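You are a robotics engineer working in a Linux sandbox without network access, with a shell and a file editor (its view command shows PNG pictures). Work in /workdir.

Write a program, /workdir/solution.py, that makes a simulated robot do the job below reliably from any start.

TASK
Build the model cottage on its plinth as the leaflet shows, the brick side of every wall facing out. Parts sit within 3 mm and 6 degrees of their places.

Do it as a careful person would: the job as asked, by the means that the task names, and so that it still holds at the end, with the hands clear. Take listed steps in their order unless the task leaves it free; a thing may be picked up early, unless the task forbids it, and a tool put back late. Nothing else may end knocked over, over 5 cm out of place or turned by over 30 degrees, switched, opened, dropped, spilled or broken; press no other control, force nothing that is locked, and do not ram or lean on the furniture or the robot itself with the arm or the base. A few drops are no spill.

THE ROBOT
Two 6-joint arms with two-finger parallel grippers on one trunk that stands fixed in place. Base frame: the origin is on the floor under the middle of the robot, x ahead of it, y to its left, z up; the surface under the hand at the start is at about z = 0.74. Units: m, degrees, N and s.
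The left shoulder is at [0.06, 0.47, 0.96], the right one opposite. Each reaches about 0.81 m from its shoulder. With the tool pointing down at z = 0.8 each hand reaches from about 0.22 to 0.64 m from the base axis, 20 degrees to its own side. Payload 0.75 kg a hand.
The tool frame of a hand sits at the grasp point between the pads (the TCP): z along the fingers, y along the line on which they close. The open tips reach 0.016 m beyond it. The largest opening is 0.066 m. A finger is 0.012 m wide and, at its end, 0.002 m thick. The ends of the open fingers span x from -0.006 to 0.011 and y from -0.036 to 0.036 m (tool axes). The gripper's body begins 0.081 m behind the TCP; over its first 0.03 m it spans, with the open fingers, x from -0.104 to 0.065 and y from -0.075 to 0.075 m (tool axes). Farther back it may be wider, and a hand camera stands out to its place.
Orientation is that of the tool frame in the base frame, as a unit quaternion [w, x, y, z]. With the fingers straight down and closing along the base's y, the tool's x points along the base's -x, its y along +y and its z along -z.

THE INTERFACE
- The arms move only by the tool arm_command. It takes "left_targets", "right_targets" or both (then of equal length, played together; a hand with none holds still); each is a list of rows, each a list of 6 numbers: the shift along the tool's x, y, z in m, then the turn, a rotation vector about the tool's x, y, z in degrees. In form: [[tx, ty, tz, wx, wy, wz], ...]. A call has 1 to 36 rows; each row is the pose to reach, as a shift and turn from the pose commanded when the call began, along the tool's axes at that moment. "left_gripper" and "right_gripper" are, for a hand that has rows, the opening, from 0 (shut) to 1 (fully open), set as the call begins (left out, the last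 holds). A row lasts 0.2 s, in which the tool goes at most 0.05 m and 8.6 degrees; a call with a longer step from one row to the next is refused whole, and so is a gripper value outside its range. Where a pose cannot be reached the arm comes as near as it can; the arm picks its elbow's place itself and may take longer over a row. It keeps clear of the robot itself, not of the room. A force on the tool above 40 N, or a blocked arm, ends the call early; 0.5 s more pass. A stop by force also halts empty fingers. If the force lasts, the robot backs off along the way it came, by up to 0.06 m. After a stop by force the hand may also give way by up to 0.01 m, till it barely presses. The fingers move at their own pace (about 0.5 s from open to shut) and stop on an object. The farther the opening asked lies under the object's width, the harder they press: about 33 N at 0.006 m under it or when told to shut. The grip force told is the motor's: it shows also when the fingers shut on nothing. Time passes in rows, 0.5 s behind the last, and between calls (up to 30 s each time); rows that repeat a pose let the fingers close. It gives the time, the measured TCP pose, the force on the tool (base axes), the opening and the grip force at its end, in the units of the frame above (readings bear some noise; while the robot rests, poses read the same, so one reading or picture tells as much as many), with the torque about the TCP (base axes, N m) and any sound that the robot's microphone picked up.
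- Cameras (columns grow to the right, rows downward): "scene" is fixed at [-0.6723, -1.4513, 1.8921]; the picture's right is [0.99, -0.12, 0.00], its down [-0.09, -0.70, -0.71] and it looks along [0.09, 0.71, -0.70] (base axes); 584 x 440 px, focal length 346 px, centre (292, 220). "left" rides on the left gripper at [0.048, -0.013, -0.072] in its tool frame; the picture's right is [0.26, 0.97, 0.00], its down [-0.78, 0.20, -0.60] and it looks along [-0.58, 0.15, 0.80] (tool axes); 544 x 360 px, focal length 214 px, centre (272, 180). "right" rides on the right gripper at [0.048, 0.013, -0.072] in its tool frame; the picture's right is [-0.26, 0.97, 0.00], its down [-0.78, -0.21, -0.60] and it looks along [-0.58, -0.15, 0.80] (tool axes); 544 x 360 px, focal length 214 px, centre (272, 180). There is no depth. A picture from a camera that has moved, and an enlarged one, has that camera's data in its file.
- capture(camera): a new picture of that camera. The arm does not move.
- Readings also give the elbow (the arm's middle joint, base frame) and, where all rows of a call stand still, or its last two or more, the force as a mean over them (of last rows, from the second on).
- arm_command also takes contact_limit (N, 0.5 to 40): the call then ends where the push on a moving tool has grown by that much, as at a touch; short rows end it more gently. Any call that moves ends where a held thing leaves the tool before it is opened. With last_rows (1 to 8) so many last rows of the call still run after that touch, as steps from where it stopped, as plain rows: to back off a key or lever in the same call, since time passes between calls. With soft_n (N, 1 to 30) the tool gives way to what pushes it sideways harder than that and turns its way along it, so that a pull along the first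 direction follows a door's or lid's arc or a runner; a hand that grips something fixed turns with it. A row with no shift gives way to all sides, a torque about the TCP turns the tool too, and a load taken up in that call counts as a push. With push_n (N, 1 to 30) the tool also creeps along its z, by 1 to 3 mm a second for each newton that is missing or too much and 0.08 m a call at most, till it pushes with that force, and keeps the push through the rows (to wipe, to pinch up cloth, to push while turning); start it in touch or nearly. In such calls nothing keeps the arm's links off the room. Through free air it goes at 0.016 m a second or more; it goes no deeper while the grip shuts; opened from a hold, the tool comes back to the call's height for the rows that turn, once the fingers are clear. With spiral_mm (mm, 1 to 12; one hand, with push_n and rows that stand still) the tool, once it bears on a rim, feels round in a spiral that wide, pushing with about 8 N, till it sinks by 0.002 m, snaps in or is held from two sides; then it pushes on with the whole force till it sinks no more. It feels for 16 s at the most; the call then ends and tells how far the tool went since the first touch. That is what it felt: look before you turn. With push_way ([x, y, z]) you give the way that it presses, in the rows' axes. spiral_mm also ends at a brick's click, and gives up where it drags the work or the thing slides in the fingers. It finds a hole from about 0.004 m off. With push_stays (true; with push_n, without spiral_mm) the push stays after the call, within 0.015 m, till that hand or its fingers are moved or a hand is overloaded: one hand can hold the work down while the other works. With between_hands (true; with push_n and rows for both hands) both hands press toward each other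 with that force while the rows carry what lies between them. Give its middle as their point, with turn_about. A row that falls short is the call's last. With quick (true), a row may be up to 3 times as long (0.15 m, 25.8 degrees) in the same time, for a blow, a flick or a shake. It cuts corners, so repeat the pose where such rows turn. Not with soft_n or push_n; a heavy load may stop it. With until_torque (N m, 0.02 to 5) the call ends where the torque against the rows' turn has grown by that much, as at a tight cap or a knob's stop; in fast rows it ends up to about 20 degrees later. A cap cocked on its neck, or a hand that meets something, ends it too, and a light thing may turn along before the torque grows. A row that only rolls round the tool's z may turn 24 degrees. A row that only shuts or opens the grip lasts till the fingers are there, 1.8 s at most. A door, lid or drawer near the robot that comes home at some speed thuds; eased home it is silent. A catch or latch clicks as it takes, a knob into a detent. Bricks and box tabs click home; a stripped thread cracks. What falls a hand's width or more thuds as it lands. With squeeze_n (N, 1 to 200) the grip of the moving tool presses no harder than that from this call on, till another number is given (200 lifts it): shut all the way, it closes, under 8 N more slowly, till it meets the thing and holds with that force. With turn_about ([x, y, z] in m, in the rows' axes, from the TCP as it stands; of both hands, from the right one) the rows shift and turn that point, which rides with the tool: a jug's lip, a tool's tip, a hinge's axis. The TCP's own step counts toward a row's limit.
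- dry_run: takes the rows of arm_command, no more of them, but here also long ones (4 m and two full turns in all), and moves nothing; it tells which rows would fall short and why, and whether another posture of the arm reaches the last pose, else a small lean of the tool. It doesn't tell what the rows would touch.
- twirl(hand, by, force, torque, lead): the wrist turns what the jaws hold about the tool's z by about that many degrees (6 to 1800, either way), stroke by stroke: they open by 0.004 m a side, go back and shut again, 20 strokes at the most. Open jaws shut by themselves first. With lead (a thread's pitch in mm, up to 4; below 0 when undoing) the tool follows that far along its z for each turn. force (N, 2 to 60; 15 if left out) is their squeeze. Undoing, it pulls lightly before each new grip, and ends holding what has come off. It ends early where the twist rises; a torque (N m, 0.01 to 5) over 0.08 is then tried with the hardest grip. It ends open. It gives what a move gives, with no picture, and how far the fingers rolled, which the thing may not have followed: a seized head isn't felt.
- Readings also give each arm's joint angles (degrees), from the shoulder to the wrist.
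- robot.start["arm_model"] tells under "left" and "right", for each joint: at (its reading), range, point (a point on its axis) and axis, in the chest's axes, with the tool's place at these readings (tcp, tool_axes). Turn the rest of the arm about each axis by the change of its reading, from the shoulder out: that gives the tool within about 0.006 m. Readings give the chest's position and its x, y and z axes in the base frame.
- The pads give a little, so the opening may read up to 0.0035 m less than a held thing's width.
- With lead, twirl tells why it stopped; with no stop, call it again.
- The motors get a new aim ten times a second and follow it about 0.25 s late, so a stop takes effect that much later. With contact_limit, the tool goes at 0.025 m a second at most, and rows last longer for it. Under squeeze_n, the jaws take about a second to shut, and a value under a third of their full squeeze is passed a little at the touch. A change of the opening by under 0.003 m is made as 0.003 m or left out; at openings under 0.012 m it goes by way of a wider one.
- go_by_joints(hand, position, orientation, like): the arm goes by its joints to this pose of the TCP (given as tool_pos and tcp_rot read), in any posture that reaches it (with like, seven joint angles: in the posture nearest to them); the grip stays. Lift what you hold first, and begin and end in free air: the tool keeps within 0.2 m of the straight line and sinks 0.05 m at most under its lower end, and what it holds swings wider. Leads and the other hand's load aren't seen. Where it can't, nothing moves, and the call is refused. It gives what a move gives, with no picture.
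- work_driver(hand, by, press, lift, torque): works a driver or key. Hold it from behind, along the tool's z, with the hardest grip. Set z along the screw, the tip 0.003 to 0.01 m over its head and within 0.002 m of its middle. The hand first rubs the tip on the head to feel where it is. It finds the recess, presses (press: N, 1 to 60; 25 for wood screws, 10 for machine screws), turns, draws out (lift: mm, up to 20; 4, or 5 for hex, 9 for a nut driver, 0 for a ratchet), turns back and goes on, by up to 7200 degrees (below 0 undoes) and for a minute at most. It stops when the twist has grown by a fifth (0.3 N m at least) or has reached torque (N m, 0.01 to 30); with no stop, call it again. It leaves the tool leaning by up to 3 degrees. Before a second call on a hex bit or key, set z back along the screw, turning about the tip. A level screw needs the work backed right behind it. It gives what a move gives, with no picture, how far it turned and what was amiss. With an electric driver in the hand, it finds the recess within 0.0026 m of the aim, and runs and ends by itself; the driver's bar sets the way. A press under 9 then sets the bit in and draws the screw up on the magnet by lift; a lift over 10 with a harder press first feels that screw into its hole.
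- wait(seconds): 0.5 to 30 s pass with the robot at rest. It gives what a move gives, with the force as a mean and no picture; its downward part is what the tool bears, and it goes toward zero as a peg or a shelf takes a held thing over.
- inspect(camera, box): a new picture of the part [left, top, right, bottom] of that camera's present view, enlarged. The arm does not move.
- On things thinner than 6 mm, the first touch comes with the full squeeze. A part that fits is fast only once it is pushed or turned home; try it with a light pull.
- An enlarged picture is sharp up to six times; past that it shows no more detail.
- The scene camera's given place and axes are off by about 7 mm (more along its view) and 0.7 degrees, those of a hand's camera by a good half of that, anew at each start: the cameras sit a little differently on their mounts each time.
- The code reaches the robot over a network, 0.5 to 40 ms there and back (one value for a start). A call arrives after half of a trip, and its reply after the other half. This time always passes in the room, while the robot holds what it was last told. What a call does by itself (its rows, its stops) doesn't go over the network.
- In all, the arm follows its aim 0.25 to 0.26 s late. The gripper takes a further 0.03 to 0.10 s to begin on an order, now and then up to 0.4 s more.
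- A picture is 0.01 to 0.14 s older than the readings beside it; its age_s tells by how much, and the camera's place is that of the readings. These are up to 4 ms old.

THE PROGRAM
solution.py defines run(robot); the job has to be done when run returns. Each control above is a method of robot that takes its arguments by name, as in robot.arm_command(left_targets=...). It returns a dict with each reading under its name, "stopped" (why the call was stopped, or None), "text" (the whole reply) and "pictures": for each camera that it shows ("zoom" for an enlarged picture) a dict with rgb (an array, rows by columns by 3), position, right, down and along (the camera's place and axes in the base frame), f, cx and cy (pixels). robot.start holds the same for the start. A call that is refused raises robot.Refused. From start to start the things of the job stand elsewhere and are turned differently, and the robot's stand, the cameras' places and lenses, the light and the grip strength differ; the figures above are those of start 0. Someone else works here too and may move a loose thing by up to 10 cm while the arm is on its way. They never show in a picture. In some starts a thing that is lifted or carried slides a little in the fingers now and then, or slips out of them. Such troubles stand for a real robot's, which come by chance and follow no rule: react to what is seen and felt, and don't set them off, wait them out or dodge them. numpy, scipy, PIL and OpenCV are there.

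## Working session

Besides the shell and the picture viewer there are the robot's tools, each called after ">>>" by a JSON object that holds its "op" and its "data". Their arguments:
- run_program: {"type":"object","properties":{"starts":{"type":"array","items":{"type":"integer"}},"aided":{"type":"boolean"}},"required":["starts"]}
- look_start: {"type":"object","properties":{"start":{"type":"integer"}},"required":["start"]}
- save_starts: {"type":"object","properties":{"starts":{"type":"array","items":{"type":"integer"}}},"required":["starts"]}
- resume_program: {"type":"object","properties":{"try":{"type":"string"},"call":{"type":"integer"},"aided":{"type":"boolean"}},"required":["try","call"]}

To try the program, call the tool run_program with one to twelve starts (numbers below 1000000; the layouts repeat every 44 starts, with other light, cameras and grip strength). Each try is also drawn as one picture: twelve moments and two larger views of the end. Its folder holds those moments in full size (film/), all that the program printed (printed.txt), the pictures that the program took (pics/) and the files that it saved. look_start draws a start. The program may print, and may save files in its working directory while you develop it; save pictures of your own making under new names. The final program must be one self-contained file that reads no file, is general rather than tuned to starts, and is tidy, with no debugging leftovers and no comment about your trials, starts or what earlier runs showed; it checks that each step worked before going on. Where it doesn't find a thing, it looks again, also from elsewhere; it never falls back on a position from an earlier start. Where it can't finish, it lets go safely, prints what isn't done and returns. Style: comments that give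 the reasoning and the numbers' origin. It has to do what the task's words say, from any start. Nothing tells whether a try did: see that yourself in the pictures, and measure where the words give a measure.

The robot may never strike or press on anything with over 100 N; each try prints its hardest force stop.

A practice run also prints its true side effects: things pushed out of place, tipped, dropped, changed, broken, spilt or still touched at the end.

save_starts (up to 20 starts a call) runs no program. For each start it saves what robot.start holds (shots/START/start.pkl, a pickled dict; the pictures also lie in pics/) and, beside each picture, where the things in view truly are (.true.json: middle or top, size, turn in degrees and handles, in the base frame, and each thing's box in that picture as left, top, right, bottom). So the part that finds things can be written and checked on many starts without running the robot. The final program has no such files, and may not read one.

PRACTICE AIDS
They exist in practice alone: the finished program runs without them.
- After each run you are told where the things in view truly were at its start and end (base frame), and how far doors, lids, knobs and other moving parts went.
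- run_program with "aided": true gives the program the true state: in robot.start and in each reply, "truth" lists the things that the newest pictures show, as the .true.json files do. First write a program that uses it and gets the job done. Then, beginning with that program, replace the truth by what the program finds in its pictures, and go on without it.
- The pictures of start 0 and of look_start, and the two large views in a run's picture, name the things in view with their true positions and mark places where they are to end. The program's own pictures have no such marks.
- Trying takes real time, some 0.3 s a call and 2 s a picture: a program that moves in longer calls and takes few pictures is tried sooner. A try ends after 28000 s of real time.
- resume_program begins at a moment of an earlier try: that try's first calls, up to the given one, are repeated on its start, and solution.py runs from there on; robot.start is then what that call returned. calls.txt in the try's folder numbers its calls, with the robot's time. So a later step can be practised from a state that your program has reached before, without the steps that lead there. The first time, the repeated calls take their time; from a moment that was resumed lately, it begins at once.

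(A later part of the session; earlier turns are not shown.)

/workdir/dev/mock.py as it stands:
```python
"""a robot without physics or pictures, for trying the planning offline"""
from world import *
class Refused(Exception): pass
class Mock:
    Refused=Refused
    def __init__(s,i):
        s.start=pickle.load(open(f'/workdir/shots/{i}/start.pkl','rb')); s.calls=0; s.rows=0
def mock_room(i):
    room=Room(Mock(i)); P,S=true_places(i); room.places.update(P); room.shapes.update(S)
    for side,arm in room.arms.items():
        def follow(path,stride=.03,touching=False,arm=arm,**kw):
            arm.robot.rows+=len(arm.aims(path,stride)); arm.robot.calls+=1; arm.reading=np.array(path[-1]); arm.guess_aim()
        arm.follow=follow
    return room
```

```bash
cd /workdir; cat src/j_search.py src/k_survey.py
```

```text
from j_look import *  # DEV

# ----------------------------------------------------------------------------
# Searching for a part that may lie anywhere and anyhow
# ----------------------------------------------------------------------------
# log(red / green), log(green / blue) and log(brightness) of MATERIALS, less those of the table in
# the same picture: medians over close pictures in many lights. They scatter the more, the stronger they are.
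PALETTE = np.array([(0, 0, 0), (0.36, 0.36, -0.45), (0.09, -0.03, -0.22), (0.40, 0.31, -0.32), (0.79, 0.31, -0.9),
                    (0.34, 0.11, -1.1), (0.30, 0.38, -0.36), (0.30, 0.24, -0.58), (0.03, -0.15, -0.6),
                    (0.63, 0.33, -0.45), (-0.33, 0.24, -1.25), (0.15, 0.03, -1.9)])
PALETTE_SPREAD = np.c_[0.035 + 0.16 * np.abs(PALETTE[:, :2]) + 0.05 * (PALETTE[:, 2:] < -1.5), np.full(len(PALETTE), 0.55)]
BLOCK = 2       # pixels are judged in blocks of 2 x 2


def materials_of(shape):
    return np.unique(shape.patches[:, 7]).astype(int)


def colours_of(view):
    log = cv2.resize(view.log, tuple(view.size // BLOCK), interpolation=cv2.INTER_AREA)
    return log.reshape(-1, 3) @ np.array([[1, 0, 1 / 3], [-1, 1, 1 / 3], [0, -1, 1 / 3]])


def table_colour(views):
    """The table fills much of a wide picture, and is the least red thing in it."""
    colours = [colours_of(view)[view.open[::BLOCK, ::BLOCK].ravel()] for view in views]
    return np.median([np.median(c[c[:, 0] < np.percentile(c[:, 0], 35)], 0) for c in colours], 0)


class Evidence:
    """How much better each material explains each pixel of a view than what is known to be there."""

    def __init__(self, room, view, table):
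        self.view, self.camera = view, view.tool @ view.mount
        self.rays, self.size = view.rays(BLOCK).reshape(-1, 3) @ self.camera[:3, :3].T, view.size // BLOCK
        self.free = view.open[::BLOCK, ::BLOCK].ravel()
        self.depth = (TABLE - self.camera[2, 3]) / np.minimum(self.rays[:, 2], -0.1)
        # The table's near edge lies 0.2 m before the middle of the boards; anything may show beyond it.
        self.known = np.zeros((len(self.rays), len(MATERIALS)), np.float32)
        self.known[self.camera[0, 3] + self.rays[:, 0] * self.depth < room.places["outskirts"][0, 3] - 0.18] = 1
        self.known[:, 0] = 1
        off = (((colours_of(view) - table)[:, None] - PALETTE) / PALETTE_SPREAD) ** 2
        self.likely = (1 + off.sum(2) / 4) ** -3.5 / PALETTE_SPREAD.prod(1)      # Student's t
        self.add(real(room.bodies(())))

    def add(self, bodies):
        for _, shape, T in bodies:
            eye = apply(inv(T), self.camera[:3, 3])
            points = eye + self.rays * self.depth[:, None] @ T[:3, :3]
            near = np.flatnonzero(shape.bounds.entry(eye, points, 0) < 1)
            share = np.min([solid.entry(eye, points[near], 0) for solid in shape.solids], 0)
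            self.depth[near] *= share
            self.known[near[share < 1]] = np.isin(np.arange(len(MATERIALS)), materials_of(shape))
        # The borders of known things are unsure by a block, and deep shade may be anywhere.
        known = cv2.dilate(self.known.reshape(*self.size[::-1], -1), np.ones((3, 3), np.uint8)).reshape(self.known.shape)
        known[:, -1] = np.maximum(known[:, -1], 0.3)
        ground = (known * self.likely).max(1, keepdims=True)
        self.odds = np.clip(np.log((self.likely + 1) / (ground + 1)), -3, 3)

    def read(self, points):
        """The blocks that points lie in, and whether these are in sight."""
        pixels, depth = self.view.project(self.camera, points)
        at = ((pixels + 0.5) / BLOCK).astype(int)
        index = np.clip(at[..., 1] * self.size[0] + at[..., 0], 0, len(self.depth) - 1)
        return index, self.view.inside(pixels, 0) & (depth < self.depth[index] + 4 * MM) & self.free[index]

    def score(self, patches, T):
        """For each pose of a part: the odds summed over what would be seen of it (square centimetres)."""
        turn = np.swapaxes(T[:, :3, :3], 1, 2)
        points = patches[:, :3] @ turn + T[:, None, :3, 3]
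        facing = ((patches[:, 3:6] @ turn) * unit(self.camera[:3, 3] - T[:, None, :3, 3])).sum(2)
        index, seen = self.read(points)
        return (self.odds[index, patches[:, 7].astype(int)] * seen * np.maximum(facing, 0)) @ patches[:, 6] * 1e4


def lookalikes(shape):
    """The turns about its middle that leave a part's bulk as it is; the first is none."""
    size = np.ptp(shape.corners, axis=0)
    turns = [R for R in Rotation.create_group("O").as_matrix().round() if np.allclose(np.abs(R @ size), size, rtol=0.15)]
    turns.sort(key=lambda R: -np.trace(R))
    return pose(shape.middle - np.array(turns) @ shape.middle, turns)


def colour_score(evidence, shape, T):
    patches = shape.patches[::max(1, len(shape.patches) // 100)].copy()
    patches[:, 6] *= shape.patches[:, 6].sum() / patches[:, 6].sum()
    return sum(e.score(patches, T) for e in evidence)


def climb(evidence, shape, T, steps, flips=0.3):
    """Improves each of some poses by trial and error, a share of the trials being lookalikes;
    none sinks into the table."""
    centre, twins = pose(shape.middle), lookalikes(shape)
    for step in steps:
        tries = T[:, None] @ twins[RANDOM.integers(len(twins), size=(len(T), 12)) * (RANDOM.random((len(T), 12)) < flips)]
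        change = RANDOM.normal(size=(len(T), 12, 6)) * spread(20, 7) * step * RANDOM.random((len(T), 12, 1))
        tries = np.concatenate([T[:, None], nudged(tries @ centre, change) @ inv(centre)], 1)
        lowest = (tries[..., 2, :3] @ shape.corners.T).min(-1) + tries[..., 2, 3]
        tries[..., 2, 3] += np.maximum(TABLE - lowest, 0)
        scores = colour_score(evidence, shape, tries.reshape(-1, 4, 4)).reshape(len(T), -1)
        T = tries[np.arange(len(T)), scores.argmax(1)]
    return T, scores.max(1)


def unlike(shape, T, scores, gap, count):
    """The best of some poses whose corners lie more than `gap` from those of any better one."""
    corners, chosen = shape.bounds.corners @ np.swapaxes(T[:, :3, :3], 1, 2) + T[:, None, :3, 3], []
    distance = np.full(len(T), np.inf)
    while len(chosen) < count and distance.max() > gap:
        chosen.append(np.where(distance > gap, scores, -np.inf).argmax())
        distance = np.minimum(distance, np.linalg.norm(corners[:, :, None] - corners[chosen[-1]], axis=3).min(2).mean(1))
    return T[chosen], scores[chosen]


def proposals(evidence, shape, area):
    """Poses in an area where the colours speak for a part, best first, and their scores."""
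    spots, odds = grid(*area, TABLE + np.arange(0.005, 0.12, 0.008), 0.007), 0
    for e in evidence:
        index, seen = e.read(spots)
        odds = odds + e.odds[:, materials_of(shape)].max(1)[index] * seen
    spots = spots[np.argsort(-odds)[RANDOM.integers(700, size=6000)]]
    T = pose(spots, Rotation.from_quat(RANDOM.normal(size=(6000, 4))).as_matrix()) @ pose(-shape.middle)
    scores = colour_score(evidence, shape, T)
    for gap, count, steps in ((0.012, 200, (1.5, 1.5, 1, 1)), (0.01, 50, (1, 1, 0.7, 0.7, 0.5, 0.5)),
                              (0.008, 10, np.geomspace(0.6, 0.15, 15))):
        T, scores = climb(evidence, shape, unlike(shape, T, scores, gap, count)[0], steps)
    return unlike(shape, T, scores, 0.008, 4)


def tour(room, side, postures):
    """Takes an arm to each of some postures that it can get to, the nearest first."""
    postures = list(postures)
    while postures:
        if room.visit(side, postures.pop(int(np.argmin(np.abs(postures - room.arms[side].q).max(1))))):
            yield room.arms[side]


def gather(room, points, count, scope=None):
    """Pictures of `scope` from so many places that together see each of some points from unlike sides."""
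    free = [side for side in SIDES if side not in room.held]
    options = [room.viewpoints(side, points, (0.22, 0.5), room.bodies(()), (25, 90), margin=0.025) for side in free]
    sides = np.repeat(free, [len(Q) for Q, _, _ in options])
    Q, cameras, seen = (np.concatenate(each) for each in zip(*options))
    sights = cameras[:, None, :3, 3] - points
    worth = seen / np.linalg.norm(sights, axis=2) * np.exp(-0.2 * strain(Q))[:, None]
    sights, novelty, times, chosen = unit(sights), np.ones(seen.shape), np.zeros(len(points)), []
    for _ in range(min(count, len(Q))):
        k = (worth * novelty / (1 + times)).sum(1).argmax()
        novelty = np.where(seen[k], np.minimum(novelty, np.linalg.norm(sights - sights[k], axis=2) / (45 * DEG)), novelty)
        times, chosen = times + seen[k], chosen + [k]
    views = []
    for side in SIDES:
        if side in sides[chosen]:
            room.visit(OTHER[side], HOME[OTHER[side]])
            views += [arm.picture(points if scope is None else scope).kept()
                      for arm in tour(room, side, Q[chosen][sides[chosen] == side])]
    if not views:
        raise Trouble("no place to look from")
    return views


def align(room, views, point):
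    """Corrects the poses that pictures were taken from by the known things in them."""
    near = [name for name in neighbours(room, point, (), 0.25, 5) if name not in BASES]
    fit = measure(room, views, "plinth", BASE_SLACK, [name for name in BASES[1:] if name in room.places] + near)
    adopt(room, fit, "plinth")
    for view in views:
        view.tool, view.slack = fit.poses[view.frame], HAND_SLACK / 3
    return views


def likeliest(room, views, evidence, name, guesses):
    """Of some poses that differ in which way round a part is, the one that its edges and
    colours speak for the most; None if its edges are not there at all."""
    shape, found = SHAPES[kind_of(name)], []
    guesses, scores = climb(evidence, shape, guesses, np.geomspace(0.5, 0.15, 8), flips=0)
    for T in guesses[np.argsort(-scores)[:4]]:
        trial = room.imagined()
        put(trial, name, T)
        fit = measure(trial, views, name, spread(3, 2.5))
        found.append((*fit.support(name), colour_score(evidence, shape, fit.poses[name][None])[0], fit))
        if found[0][0] < 0.8 * SEEN:
            break
    support, count, colour, fit = max(found, key=lambda f: f[0] + 0.3 * f[2] / max(scores.max(), 1e-9))
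    note("  likeliest", name, fit.poses[name][:3, 3], [f"{f[0]:.2f}/{f[1]}/{f[2]:.0f}" for f in found])  # DEV
    note_views(fit)  # DEV
    return fit.poses[name] if support > SEEN and count >= 30 and colour > 0 else None


def confirm(room, name, guesses, table):
    """Takes close pictures of a find from three sides; the part's pose, or None."""
    trial = room.imagined()
    put(trial, name, guesses[0])
    views = gather(trial, skin(trial, name, count=60)[0], 3, surround(trial, name, 0.025))
    return likeliest(room, views, [Evidence(room, view, table) for view in views], name, guesses)


def search(room, names, middle, reach, hints):
    """Looks for some like parts within `reach` of a spot on the table, first upright at the poses
    `hints`. Tells whether all have been found."""
    shape, views = SHAPES[kind_of(names[0])], []
    area, twins = middle[:2, None] + [-reach, reach], lookalikes(shape)

    def missing():
        return [name for name in names if name not in room.places]

    def identify(guess, turns):
        name = missing()[0]
        T = likeliest(room, views, evidence, name, guess @ turns)
        T = None if T is None else confirm(room, name, T @ turns, table)
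        if T is not None:
            put(room, name, T)
            for each in evidence:
                each.add([(name, shape, T)])
        return T is not None

    def unlike_any(T, spots):
        return all(np.linalg.norm(apply(T, shape.middle) - spot) > 0.012 for spot in spots)

    for count in (6, 4):
        points = grid(*area, TABLE + 0.03, reach / 5.5)
        views += align(room, gather(room, points, count), points.mean(0))
        table, misses = table_colour(views), []
        evidence = [Evidence(room, view, table) for view in views]
        for T in hints:
            if (missing() and unlike_any(T, [middle_of(room, name) for name in NAMES if name in room.places])
                    and colour_score(evidence, shape, T @ twins).max() > 0):
                identify(T, twins[twins[:, 2, 2] > 0.9])
        while missing() and len(misses) < 3:
            fresh = [T for T in proposals(evidence, shape, area)[0] if unlike_any(T, misses)]
            if not fresh:
                break
            if not identify(fresh[0], twins):
                misses.append(apply(fresh[0], shape.middle))
        if not missing():
            return True
    return False
from j_search import *  # DEV

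# ----------------------------------------------------------------------------
# Getting to know the arms' errors and where things are, and finding them again after a trouble
# ----------------------------------------------------------------------------
AHEAD = upright(0.46, 0, PLINTH_TOP)        # the middle of what both arms reach


@contextlib.contextmanager
def keeping_high(room):
    """While things may lie where they are not known to, the hands stay over them all."""
    if "plinth" in room.places:
        room.go_home()
    room.shapes["unknown"], room.places["unknown"] = UNKNOWN, np.eye(4)
    try:
        yield
    finally:
        del room.places["unknown"]


def calibrate_arms(room):
    """The plinth serves as the target: each hand sights it from about eight unlike postures."""
    plinth, sightings = AHEAD, []
    top = level((-0.11, 0.11), (-0.09, 0.09), 0)

    def sight(arm, enlarge):
        nonlocal plinth
        view = arm.picture(apply(plinth, top * enlarge))
        fits = [sight_plinth(view, plinth, spread(3, 15))]
        if fits[0].support("plinth")[0] < 0.62:
            fits += [sight_plinth(view, guess, spread(5, 25)) for guess in plinth_guesses(view)]
        fit = max(fits, key=lambda f: f.support("plinth")[0])
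        support, count = fit.support("plinth")
        note("sight", arm.side, len(fits), round(support, 2), count)  # DEV
        if support > 0.58 and count > 100:      # wrong fits stay under 0.5
            seen = inv(view.tool @ view.mount) @ fit.poses["plinth"]
            sightings.append((arm.side, arm.reading, seen, fit.cov))
            plinth = plinth if len(sightings) > 1 else upright(*fit.poses["plinth"][:2, 3], PLINTH_TOP, yaw_of(fit.poses["plinth"]))
            plinth, misfits = calibrate(room.arms, sightings, plinth)
            note("   ", plinth[:3, 3], yaw_of(plinth) / DEG, misfits.round(1))  # DEV

    room.go_home()
    for side in SIDES:
        def count():
            return sum(s[0] == side for s in sightings)

        for _ in range(6):      # steep, wide views until it is found
            if not count():
                aim = plinth[:3, 3] + RANDOM.normal(size=3) * (0.03, 0.06, 0) * (not sightings)
                Q, _, seen = room.viewpoints(side, aim + grid((-0.15, 0.15), (-0.2, 0.2), 0, 0.05), (0.34, 0.44),
                                             room.bodies([OTHER[side]]), (55, 90))
                for arm in tour(room, side, Q[cheapest(0.1 * strain(Q) - seen.mean(1), 1)]):
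                    sight(arm, 4)
        for _ in range(3):
            if 0 < count() < 7:
                Q, _, seen = room.viewpoints(side, apply(plinth, np.r_[0.8 * top, [0 * EZ]]), (0.25, 0.42),
                                             room.bodies([OTHER[side]]), (30, 90), 400, 0.03)
                Q, chosen = Q[seen.sum(1) >= 4], [s[1] + room.arms[side].offsets for s in sightings if s[0] == side]
                while len(chosen) < 8:
                    chosen.append(Q[np.linalg.norm((Q[:, None] - chosen) * [2, 2, 2, 1, 1.5, 0.6], axis=2).min(1).argmax()])
                for arm in tour(room, side, chosen[count():]):
                    sight(arm, 1.4 if count() < 2 else 1)
        room.go(side, HOME[side])
        if count() < 5:
            raise Trouble(f"the plinth is not found by the {side} camera")
    put(room, "plinth", plinth)


def fit_board(room, views, board, middle):
    """Tries the best unlike guesses for a board with the parts in its racks, and tells whether one fits."""
    racked, tried = [name for name in RACKS[board] if room.bases.get(name) == board or name in room.lost], []
    for T in matches(views, board_template(board), [(*middle, TABLE + 0.008)], np.arange(0, 360, 3) * DEG, 0):
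        if len(tried) < 4 and all(apart(T, G)[0] > 0.03 or apart(T, G)[1] > 15 * DEG for G in tried):
            tried.append(T)
            trial = room.imagined()
            put(trial, board, shifted(T, -0.008 * EZ))
            for name in racked:
                put(trial, name, trial.places[board] @ RACKS[board][name], board)
            fit = measure(trial, views, board, spread((0.05, 0.05, 2), (5, 5, 0.2)), [*racked, "plinth"])
            support = np.mean([fit.support(name)[0] for name in (board, *racked)])
            note(board, round(support, 2), fit.poses[board][:3, 3])  # DEV
            if support > SEEN:
                room.__dict__.update(trial.__dict__)
                adopt(room, fit, board)
                return True
    return False


def find_board(room, board):
    """The boards lie at the two sides of the plinth; the one with the walls is looked for on the left first."""
    for way in np.array([1, -1, 1, -1]) * (1 if board == "wall board" else -1):
        middle = room.places["plinth"][:2, 3] + (0, 0.28 * way)
        views = gather(room, np.r_[middle, TABLE] + grid((-0.18, 0.18), (-0.18, 0.18), 0.01, 0.045), 3)
        if fit_board(room, views, board, middle):
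            return
    raise Trouble(f"the {board} is not found")


def find_leaflet(room):
    """The leaflet stands behind the kit and leaves the hands little room there. If it cannot be
    measured, it counts as standing 2 cm nearer than the guess."""
    guess = room.places["outskirts"] @ upright(0.29, 0, 0, -90 * DEG)
    put(room, "leaflet", guess)
    views = gather(room, apply(guess, SHAPES["leaflet"].edges[::3, 0] + (0, -0.01, 0.01)), 3, surround(room, "leaflet", 0.04))
    fit = recognise(room, views, "leaflet", spread((0.3, 0.3, 2), (20, 10, 1)), BASES)
    room.places["leaflet"] = fit.poses["leaflet"] if fit else shifted(guess, -0.02 * EX)


def survey(room):
    with keeping_high(room):
        calibrate_arms(room)
        for board in RACKS:
            find_board(room, board)
        room.shapes["outskirts"] = OUTSKIRTS
        room.places["outskirts"] = pose(np.mean([room.places[board][:3, 3] for board in RACKS], 0))
        find_leaflet(room)


def free_sites(room, name):
    """The places on the plinth that are left for a part."""
    names, sites = next(step for step in STEPS if name in step[0])
    return [site for site in sites if all(apart(site, room.built[n])[0] > MM for n in names if n in room.built)]


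def judge(room, name, T, sites, limit):
    """Counts a part at pose T as built if it sits at one of some sites, within a share of the
    3 mm and 6 degrees that are allowed; else as lying where it does."""
    part, plinth, base = part_of(name), room.places["plinth"], room.bases.get(name)
    take_away(room, name)
    put(room, name, T, base)
    for site in (site @ turn for site in sites for turn in part.turns):
        off = inv(plinth @ site) @ T
        distance = np.linalg.norm(apply(off, part.shape.middle) - part.shape.middle)
        angle = np.arccos(min(off[2, 2], 1)) if len(part.turns) > 4 else apart(np.eye(4), off)[1]
        if distance < limit * 3 * MM and angle < limit * 6 * DEG:
            put(room, name, plinth @ site, "plinth")
            room.built[name] = site
            break
    note("judge", name, name in room.built, min((change_to(plinth @ s @ t, T) / spread(1, 1) for s in sites for t in part.turns), key=np.linalg.norm))  # DEV
    return name in room.built


def find_lost(room):
    """Searches for every part whose place is not known: where it was last, then round each base."""
    for names, _ in STEPS:
        names = [name for name in names if name in room.lost]
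        if not names:
            continue
        sites = free_sites(room, names[0])
        racks = [room.places[board] @ T for board in RACKS for name, T in RACKS[board].items() if kind_of(name) == kind_of(names[0])]
        racks = racks or [room.places["wall board"] @ site(x, y, 0, 26) for x, y in PIER_RACK]
        hints = racks + [room.places["plinth"] @ T for T in sites if room.lost[names[0]] is not None]
        # Piers that have fallen out of their rack lie up to 0.2 m from its middle.
        areas = [(T[:3, 3], 0.16) for T in map(room.lost.get, names) if T is not None] or [(np.mean(racks, 0)[:3, 3], 0.22)]
        with keeping_high(room):
            if not any(search(room, names, *area, hints) for area in areas + [(room.places[base][:3, 3], 0.25) for base in BASES]):
                raise Trouble(f"the {next(name for name in names if name in room.lost)} is not found")
        for name in names:
            judge(room, name, room.places[name], free_sites(room, name) or sites, 0.75)


def review(room, bases):
    """Looks whether the parts on and round some bases are still where they were."""
    with keeping_high(room):
        for base in bases:
            names = [name for name in NAMES if name in room.places and base == room.bases.get(name, min(
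                BASES, key=lambda b: np.linalg.norm(middle_of(room, b) - middle_of(room, name))))]
            on = [name for name in names if name in room.bases]
            views = gather(room, np.concatenate([skin(room, name, count=20)[0] for name in (base, *names)]), 4,
                           np.concatenate([surround(room, name) for name in (base, *names)]))
            fit = recognise(room, views, base, BASE_SLACK, on)
            if not fit:
                raise Trouble(f"the {base} is not where it was")
            adopt(room, fit, base)
            for view in views:
                view.tool, view.slack = fit.poses[view.frame], HAND_SLACK / 3
            for name in names:
                fit = measure(room, views, name, LOOSE_SLACK, [base])
                note_fit(room, fit, name)  # DEV
                support, count = fit.support(name)
                if count < 40:      # hidden, and so out of harm's way
                    continue
                T = room.places[base] @ inv(fit.poses[base]) @ fit.poses[name]
                if support < SEEN:
                    lose(room, name)
                elif name in room.built:
                    judge(room, name, T, [room.built[name]], 1.0)
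                else:
                    room.places[name] = T
```

```bash
cd /workdir; cat src/l_build.py src/m_main.py; cat dev/devlog.py dev/cp.py
```

```text
from k_survey import *  # DEV

# ----------------------------------------------------------------------------
# Taking, handing over and building in
# ----------------------------------------------------------------------------
STACK_TOP = np.array([*STACK_SOCKET, 153]) * MM


def close_on(room, side, name, grasp, sides, slack, landmarks=()):
    """From before a thing: measures it, goes to it and shuts the fingers."""
    arm, width = room.arms[side], part_of(name).width
    for _ in range(3):
        if not look(room, sides, name, slack, landmarks):
            raise Trouble(f"the {name} is not where it was")
        tool = room.pose_of(name) @ grasp
        distance, angle = apart(arm.tool, tool @ BACK)
        if distance < 9 * MM and angle < 5 * DEG:
            break
        room.slide(side, tool @ BACK)
    for _ in range(2):      # a short correction scatters more than a new approach does
        room.slide(side, tool @ pose(0.55 * BACK[:3, 3]))
        room.feel(side, tool, stride=0.008)
        note("close", name, change_to(tool, arm.tool) / spread(1, 1), arm.force)  # DEV
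        if apart(arm.tool, tool)[0] < 3 * MM:
            break
    else:
        raise Trouble(f"the {side} hand met something on its way to the {name}")
    opening = arm.width
    arm.grip(0)
    if not -3.5 * MM < arm.width - width < 1.5 * MM:     # the pads give by up to 3.5 mm
        found = arm.width
        arm.grip(opening)
        raise Trouble(f"the {side} hand shut to {found / MM:.1f} mm, which is not the {name}")
    room.held[side], room.widths[side] = (name, inv(grasp)), arm.width


def pick(room, name, side, grasp):
    arm, tool, lift = room.arms[side], room.places[name] @ grasp, lift_height(room, name)
    arm.grip(approach_costs(room, side, tool[None], room.bodies((), [name]), part_of(name).width)[1][0])
    room.go(side, inverse(side, tool @ BACK))
    close_on(room, side, name, grasp, [side], LOOSE_SLACK, neighbours(room, middle_of(room, name), [name]))
    take_away(room, name)
    if room.feel(side, shifted(arm.tool, EZ * lift)):
        raise Trouble(f"the {name} is caught")
    note("lifted", name, arm.width, arm.force)  # DEV


def hand_over(room, name, giver, take):
    taker, opening = OTHER[giver], part_of(name).width + TIGHT + 3 * MM
    posture = meeting(room, name, giver, inv(room.held[giver][1]), take)
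    if posture is None:
        raise Trouble(f"the hands cannot meet with the {name}")
    room.go(giver, posture)
    room.arms[taker].grip(opening)
    room.go(taker, inverse(taker, room.pose_of(name) @ take @ BACK))
    close_on(room, taker, name, take, SIDES, GRIP_SLACK)
    note("both hold", room.arms[giver].force, room.arms[taker].force)  # DEV
    room.arms[giver].grip(opening)
    del room.held[giver]
    room.slide(giver, room.arms[giver].tool @ BACK)
    room.check_load(taker)


def let_go(room, side, base=None):
    """Opens the fingers as far as there is room, and draws them back."""
    arm, name = room.arms[side], room.held[side][0]
    T = room.pose_of(name)
    arm.grip(approach_costs(room, side, arm.tool[None], room.bodies((), [name]), part_of(name).width)[1][0])
    del room.held[side]
    put(room, name, T, base)
    room.slide(side, arm.tool @ BACK, touching=True)


def insert(room, name, side, site):
    """Builds in the part that a hand holds, while the other hand's camera watches."""
    arm, part, lean = room.arms[side], part_of(name), np.zeros(3)
    # The roof and the pot go over the stack, which stands loosely: they are aimed at its top
    # as it is seen, and not pressed on it.
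    anchor = "stack" if name in ("roof", "pot") else "plinth"

    def placing():
        return [x[0] for x in place_costs(room, name, room.places["plinth"] @ site, side, inv(room.held[side][1])[None])]

    def target(height):
        return shifted(room.places["plinth"] @ site, EZ * height + lean)

    def tool(height):
        return target(height) @ inv(room.held[side][1])

    def press(height):
        """Whether the part goes down to so high over its seat. The arm is soft: each millimetre
        that it falls short presses with one or two newtons."""
        room.feel(side, tool(height))
        for size in (1, 2, None) if anchor == "plinth" else (None,):
            note("  press", size, round(height / MM), change_to(tool(height), arm.tool) / spread(1, 1), arm.force)  # DEV
            if arm.tool[2, 3] - tool(height)[2, 3] < 2.5 * MM:
                return True
            if size:
                arm.jiggle(room.line(side, [tool(height)])[-1], size)
                room.check_load(side)
        return False

    _, turn, short = placing()
    site = site @ turn
    room.go(side, inverse(side, tool(part.entry + HOVER)))
    way = inverse(side, np.array([tool(part.entry + HOVER), tool(part.entry), tool(short), tool(short) @ BACK]))
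    way = [("unknown", shape, T) for q in way for _, shape, T in room.links(side, q, part.width + ROOMY)]
    point = apply(target(part.entry), EZ * part.shape.corners[:, 2].min())
    point = point if anchor == "plinth" else apply(room.places["plinth"], STACK_TOP)
    entering = part.entry - np.array([8] if anchor == "plinth" else [5, 9.5]) * MM
    for attempt in range(8):
        fit = observe(room, side, name, GRIP_SLACK, anchor, point, way, move=attempt % 3 == 0)
        if not fit:
            raise Trouble(f"the {name} is not seen in the hand")
        if anchor == "stack":
            top = apply(fit.poses["stack"], STACK_TOP * EZ) - apply(fit.poses["plinth"], STACK_TOP)
            lean = top * [1, 1, 0]
        distance, angle = apart(room.pose_of(name), target(part.entry + HOVER))
        note("hover", name, "lean", lean / MM, change_to(target(part.entry + HOVER), room.pose_of(name)) / spread(1, 1))  # DEV
        if not np.isfinite(placing()[0]):
            raise Trouble(f"the {name} has shifted in the hand")
        # The arm's errors change with its posture, so a long correction is looked at again.
        if distance < 9 * MM and angle < 3 * DEG:
            room.slide(side, tool(part.entry + 4 * MM))
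            if all(map(press, entering)):
                break
            room.slide(side, shifted(arm.tool, EZ * (tool(part.entry + HOVER) - arm.tool)[2, 3]), touching=True)
        else:
            room.slide(side, tool(part.entry + HOVER))
    else:
        raise Trouble(f"the {name} does not go into its place")
    short = placing()[2]
    all(map(press, np.arange(short - 0.5 * MM, entering[-1] - 2 * MM, 0.022)[::-1]))
    note("seat", short, change_to(tool(short), arm.tool) / spread(1, 1), arm.force)  # DEV
    left = room.pose_of(name)[2, 3] - target(0)[2, 3]
    let_go(room, side, "plinth")
    # A part that was let go short of its seat may have stuck anywhere on its way down.
    room.places[name] = target(0)
    guesses = [target(height) for height in np.arange(0, max(left, 0) + 4 * MM, 6 * MM)]
    if not observe(room, side, name, spread(2, 1.5), anchor, apply(target(0), part.shape.middle), move=False, guesses=guesses):
        raise Trouble(f"the {name} is not seen in its place")
    if not judge(room, name, room.places[name], [site], 0.75):
        raise Trouble(f"the {name} does not sit right")


def build(room, names, sites):
    """Fills the first of some sites with one of some like parts."""
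    name, series = plan(room, names, sites)
    note("plan", name, [(s, (apply(g, PAD) / MM).round(), g[:3, 2]) for s, g in series])  # DEV
    if not room.held:
        pick(room, name, *series[0])
    for (giver, _), (_, take) in zip(series, series[1:]):
        hand_over(room, name, giver, take)
    checkpoint(room, "holding " + name)  # DEV
    insert(room, name, series[-1][0], sites[0])
from l_build import *  # DEV

# ----------------------------------------------------------------------------
# The job, and getting over troubles
# ----------------------------------------------------------------------------


def draw_back(room):
    """Takes the hands out of whatever they are close to: empty fingers backward, a load straight up."""
    for side in sorted(SIDES, key=lambda side: side in room.held):
        arm = room.arms[side]
        for _ in range(4):
            if room.gaps(side, arm.q[None], room.bodies([OTHER[side]]), load=room.load(side))[0] > 0.015:
                break
            with contextlib.suppress(Trouble):
                room.feel(side, shifted(arm.tool, 0.03 * EZ) if side in room.held else arm.tool @ pose(-0.03 * EZ))


def remeasure_grip(room, side):
    """Shows a held part to the other hand, high over the kit. It may have swung about the pads,
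    or have been taken for a lookalike."""
    name, grasp = room.held[side]
    if not any(room.visit(side, q, 0.03) for q in meeting_postures(side)[:5]):
        return
    views, T, shape = [], room.pose_of(name), room.shapes[name]
    scope = apply(T, shape.middle) + box_corners(*[(-shape.bounds.radius, shape.bounds.radius)] * 3)
    for _ in range(3):
        eyes = [(view.tool @ view.mount)[:3, 3] for view in views]
        watch(room, OTHER[side], [(*skin(room, name), 1.0)], room.bodies([side]), eyes)
        views.append(room.arms[OTHER[side]].picture(scope).kept())
    views.append(room.arms[side].picture(scope))
    swings = [pose(PAD, rot(EY * angle * DEG)) @ pose(-PAD) for angle in range(-90, 91, 15)]
    guesses = [room.arms[side].tool @ swing @ grasp for swing in swings] + list(T @ lookalikes(shape)[1:])
    fit = recognise(room, views, name, 2 * GRIP_SLACK, (), guesses)
    if fit:
        adopt(room, fit, name)


def set_down(room, side):
    """Lowers a held part on to a free spot of the table, on its broadest side that the hand allows, and lets go."""
    name, grasp = room.held[side]
    shape, n, others = room.shapes[name], 3000, room.bodies(())
    turns = Rotation.create_group("O").as_matrix()[RANDOM.integers(24, size=n)]
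    T = pose(RANDOM.uniform((0.26, -0.6, 0), (0.6, 0.6, 0), (n, 3)), about(2, RANDOM.uniform(0, 7, n)) @ turns)
    heights = T[:, 2, :3] @ shape.corners.T
    T[:, 2, 3] = TABLE - heights.min(1)
    tools = T @ inv(grasp)
    costs = approach_costs(room, side, tools, others, part_of(name).width)[0] + 30 * np.ptp(heights, axis=1)
    free = clearance(solids_of([(name, shape, T)]), solids_of(real(others)), 0.03) > 0.02
    on_table = T[:, 0, 3] > room.places["outskirts"][0, 3] - 0.18 + shape.bounds.radius
    for k in cheapest(np.where(free & on_table, costs, np.inf), 20):
        above = inverse(side, shifted(tools[k], 0.04 * EZ))
        if allowed(above) and room.visit(side, above):
            room.feel(side, shifted(tools[k], -3 * MM * EZ))
            let_go(room, side)
            return
    raise Trouble(f"there is no place to put the {name} down")


def recover(room):
    """After a trouble nothing is taken on trust."""
    draw_back(room)
    for side in list(room.held):
        remeasure_grip(room, side)
    review(room, BASES)


def work(room):
    """Goes on from wherever things stand, till the cottage is built and has been looked over."""
    while True:
        find_lost(room)
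        steps = [[name for name in names if name not in room.built] for names, _ in STEPS]
        names = next((names for names in steps if names), None)
        if names:
            checkpoint(room, "before " + names[0])  # DEV
            for side in [side for side in room.held if room.held[side][0] not in names]:
                set_down(room, side)
            build(room, names, free_sites(room, names[0]))
            room.setbacks = 0
        else:
            review(room, ["plinth"])
            if len(room.built) == len(NAMES):
                return


def finish(room):
    """Leaves the hands empty and clear, and says how far the job has got."""
    for side in list(room.held):
        with contextlib.suppress(Trouble, room.robot.Refused):
            draw_back(room)
            set_down(room, side)
    with contextlib.suppress(Trouble, room.robot.Refused):
        draw_back(room)
        room.go_home()
    missing = [name for name in NAMES if name not in room.built]
    print("Not built in: " + ", ".join(missing) + "." if missing else "The cottage is built.")


def run(robot):
    room = Room(robot)
    room = dev_start(robot, globals())  # DEV
    for attempt in range(20):
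        try:
            if "leaflet" not in room.places:
                survey(room)
            elif attempt:
                recover(room)
            work(room)
            break
        except (Trouble, robot.Refused) as trouble:
            print(f"Trouble: {trouble}.")
            note("TROUBLE", trouble); checkpoint(room, "trouble")  # DEV
            room.setbacks += 1
            if room.setbacks > 5:
                break
    finish(room)
"""development logging"""
import os, time, pickle, numpy as np, cv2
np.set_printoptions(precision=2,suppress=True,linewidth=200,legacy='1.25')
COUNT=[0]; T0=time.time()
def note(*a):
    with open('log.txt','a') as f: print(f'[{time.time()-T0:4.0f} {time.process_time():4.0f}]',*a,file=f)
def note_fit(room,fit,name):
    from util import draw, change_to, spread
    COUNT[0]+=1; k=COUNT[0]
    note(f'  fit{k}',name,[(str(v.frame)[0],round(fit.support(name,v.frame)[0],2),fit.support(name,v.frame)[1]) for v in fit.views],
         {n[:7]:round(fit.support(n)[0],2) for n in fit.traced if n!=name},'moved',change_to(room.pose_of(name),fit.poses[name])/spread(1,1))
    os.makedirs('fits',exist_ok=True)
    cv2.imwrite(f'fits/{k:03d}.jpg',np.hstack([draw(fit,v,gain=1.3) if v.rgb.shape[:2]==(360,544) else cv2.resize(draw(fit,v,gain=1.3),(544,360)) for v in fit.views]))
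def note_move(arm,path,touching,stopped):
    from util import change_to, spread
    from e_kinematics import forward
    with open('moves.txt','a') as f:
        print(f'[{time.time()-T0:4.0f}]',arm.side[0],len(path),'T' if touching else '-',change_to(forward(arm.side,path[-1]),forward(arm.side,arm.q))/spread(1,1),arm.force,round(arm.width*1000,1),stopped or '',file=f)
class Counted:
    """counts the calls, for checkpoints"""
    def __init__(s,robot,n=0): s.__dict__.update(robot=robot,n=n)
    def __getattr__(s,k):
        v=getattr(s.robot,k)
        if k in('start','Refused'): return v
        def call(**kw):
            s.n+=1; r=v(**kw)
            if r.get('stopped') or 'heard' in r['text'] or 'ound' in r['text']: note('REPLY',s.n,[l for l in r['text'].split('\n') if not l.startswith(('left','right','chest','t:'))])
            return r
        return call
def checkpoint(room,label):
    if not isinstance(room.robot,Counted): return
    os.makedirs('cp',exist_ok=True); note('checkpoint',room.robot.n,label)
    d={k:v for k,v in room.__dict__.items() if k not in('robot','arms','shapes')}
    pickle.dump((d,{s:{k:v for k,v in a.__dict__.items() if k!='robot'} for s,a in room.arms.items()},list(room.shapes)),open(f'cp/{room.robot.n}.pkl','wb'))
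def restore(robot,path,G):
    d,arms,names=pickle.load(open(path,'rb')); room=G['Room'].__new__(G['Room']); room.__dict__.update(d); room.robot=robot; room.arms={}
    for s,a in arms.items():
        room.arms[s]=arm=G['Arm'].__new__(G['Arm']); arm.__dict__.update(a); arm.robot=robot
    room.shapes={n:G['SURROUNDINGS'] if n=='surroundings' else G['OUTSKIRTS'] if n=='outskirts' else G['SHAPES'][G['kind_of'](n)] for n in names if n!='unknown'}
    return room
def note_views(fit):
    from util import draw
    from mont import mont
    COUNT[0]+=1; os.makedirs('fits',exist_ok=True); note('  views',COUNT[0])
    mont([draw(fit,v,gain=1.2) for v in fit.views],3,f'fits/{COUNT[0]:03d}.jpg')
def dev_start(robot,G):
    if not robot.start.get('t'): return G['Room'](Counted(robot))
    path=open('/workdir/dev/resume.txt').read().strip()
    return restore(Counted(robot,int(path.split('/')[-1][:-4])),path,G)
from mock import *
import m_main
from m_main import *
def load_cp(path,start=0):
    room=restore(Mock(start%44),path,vars(m_main))
    for side,arm in room.arms.items():
        def follow(path,stride=.03,touching=False,arm=arm,**kw):
            arm.reading=np.array(path[-1])-arm.offsets; arm.guess_aim()
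        arm.follow=follow
    return room
```

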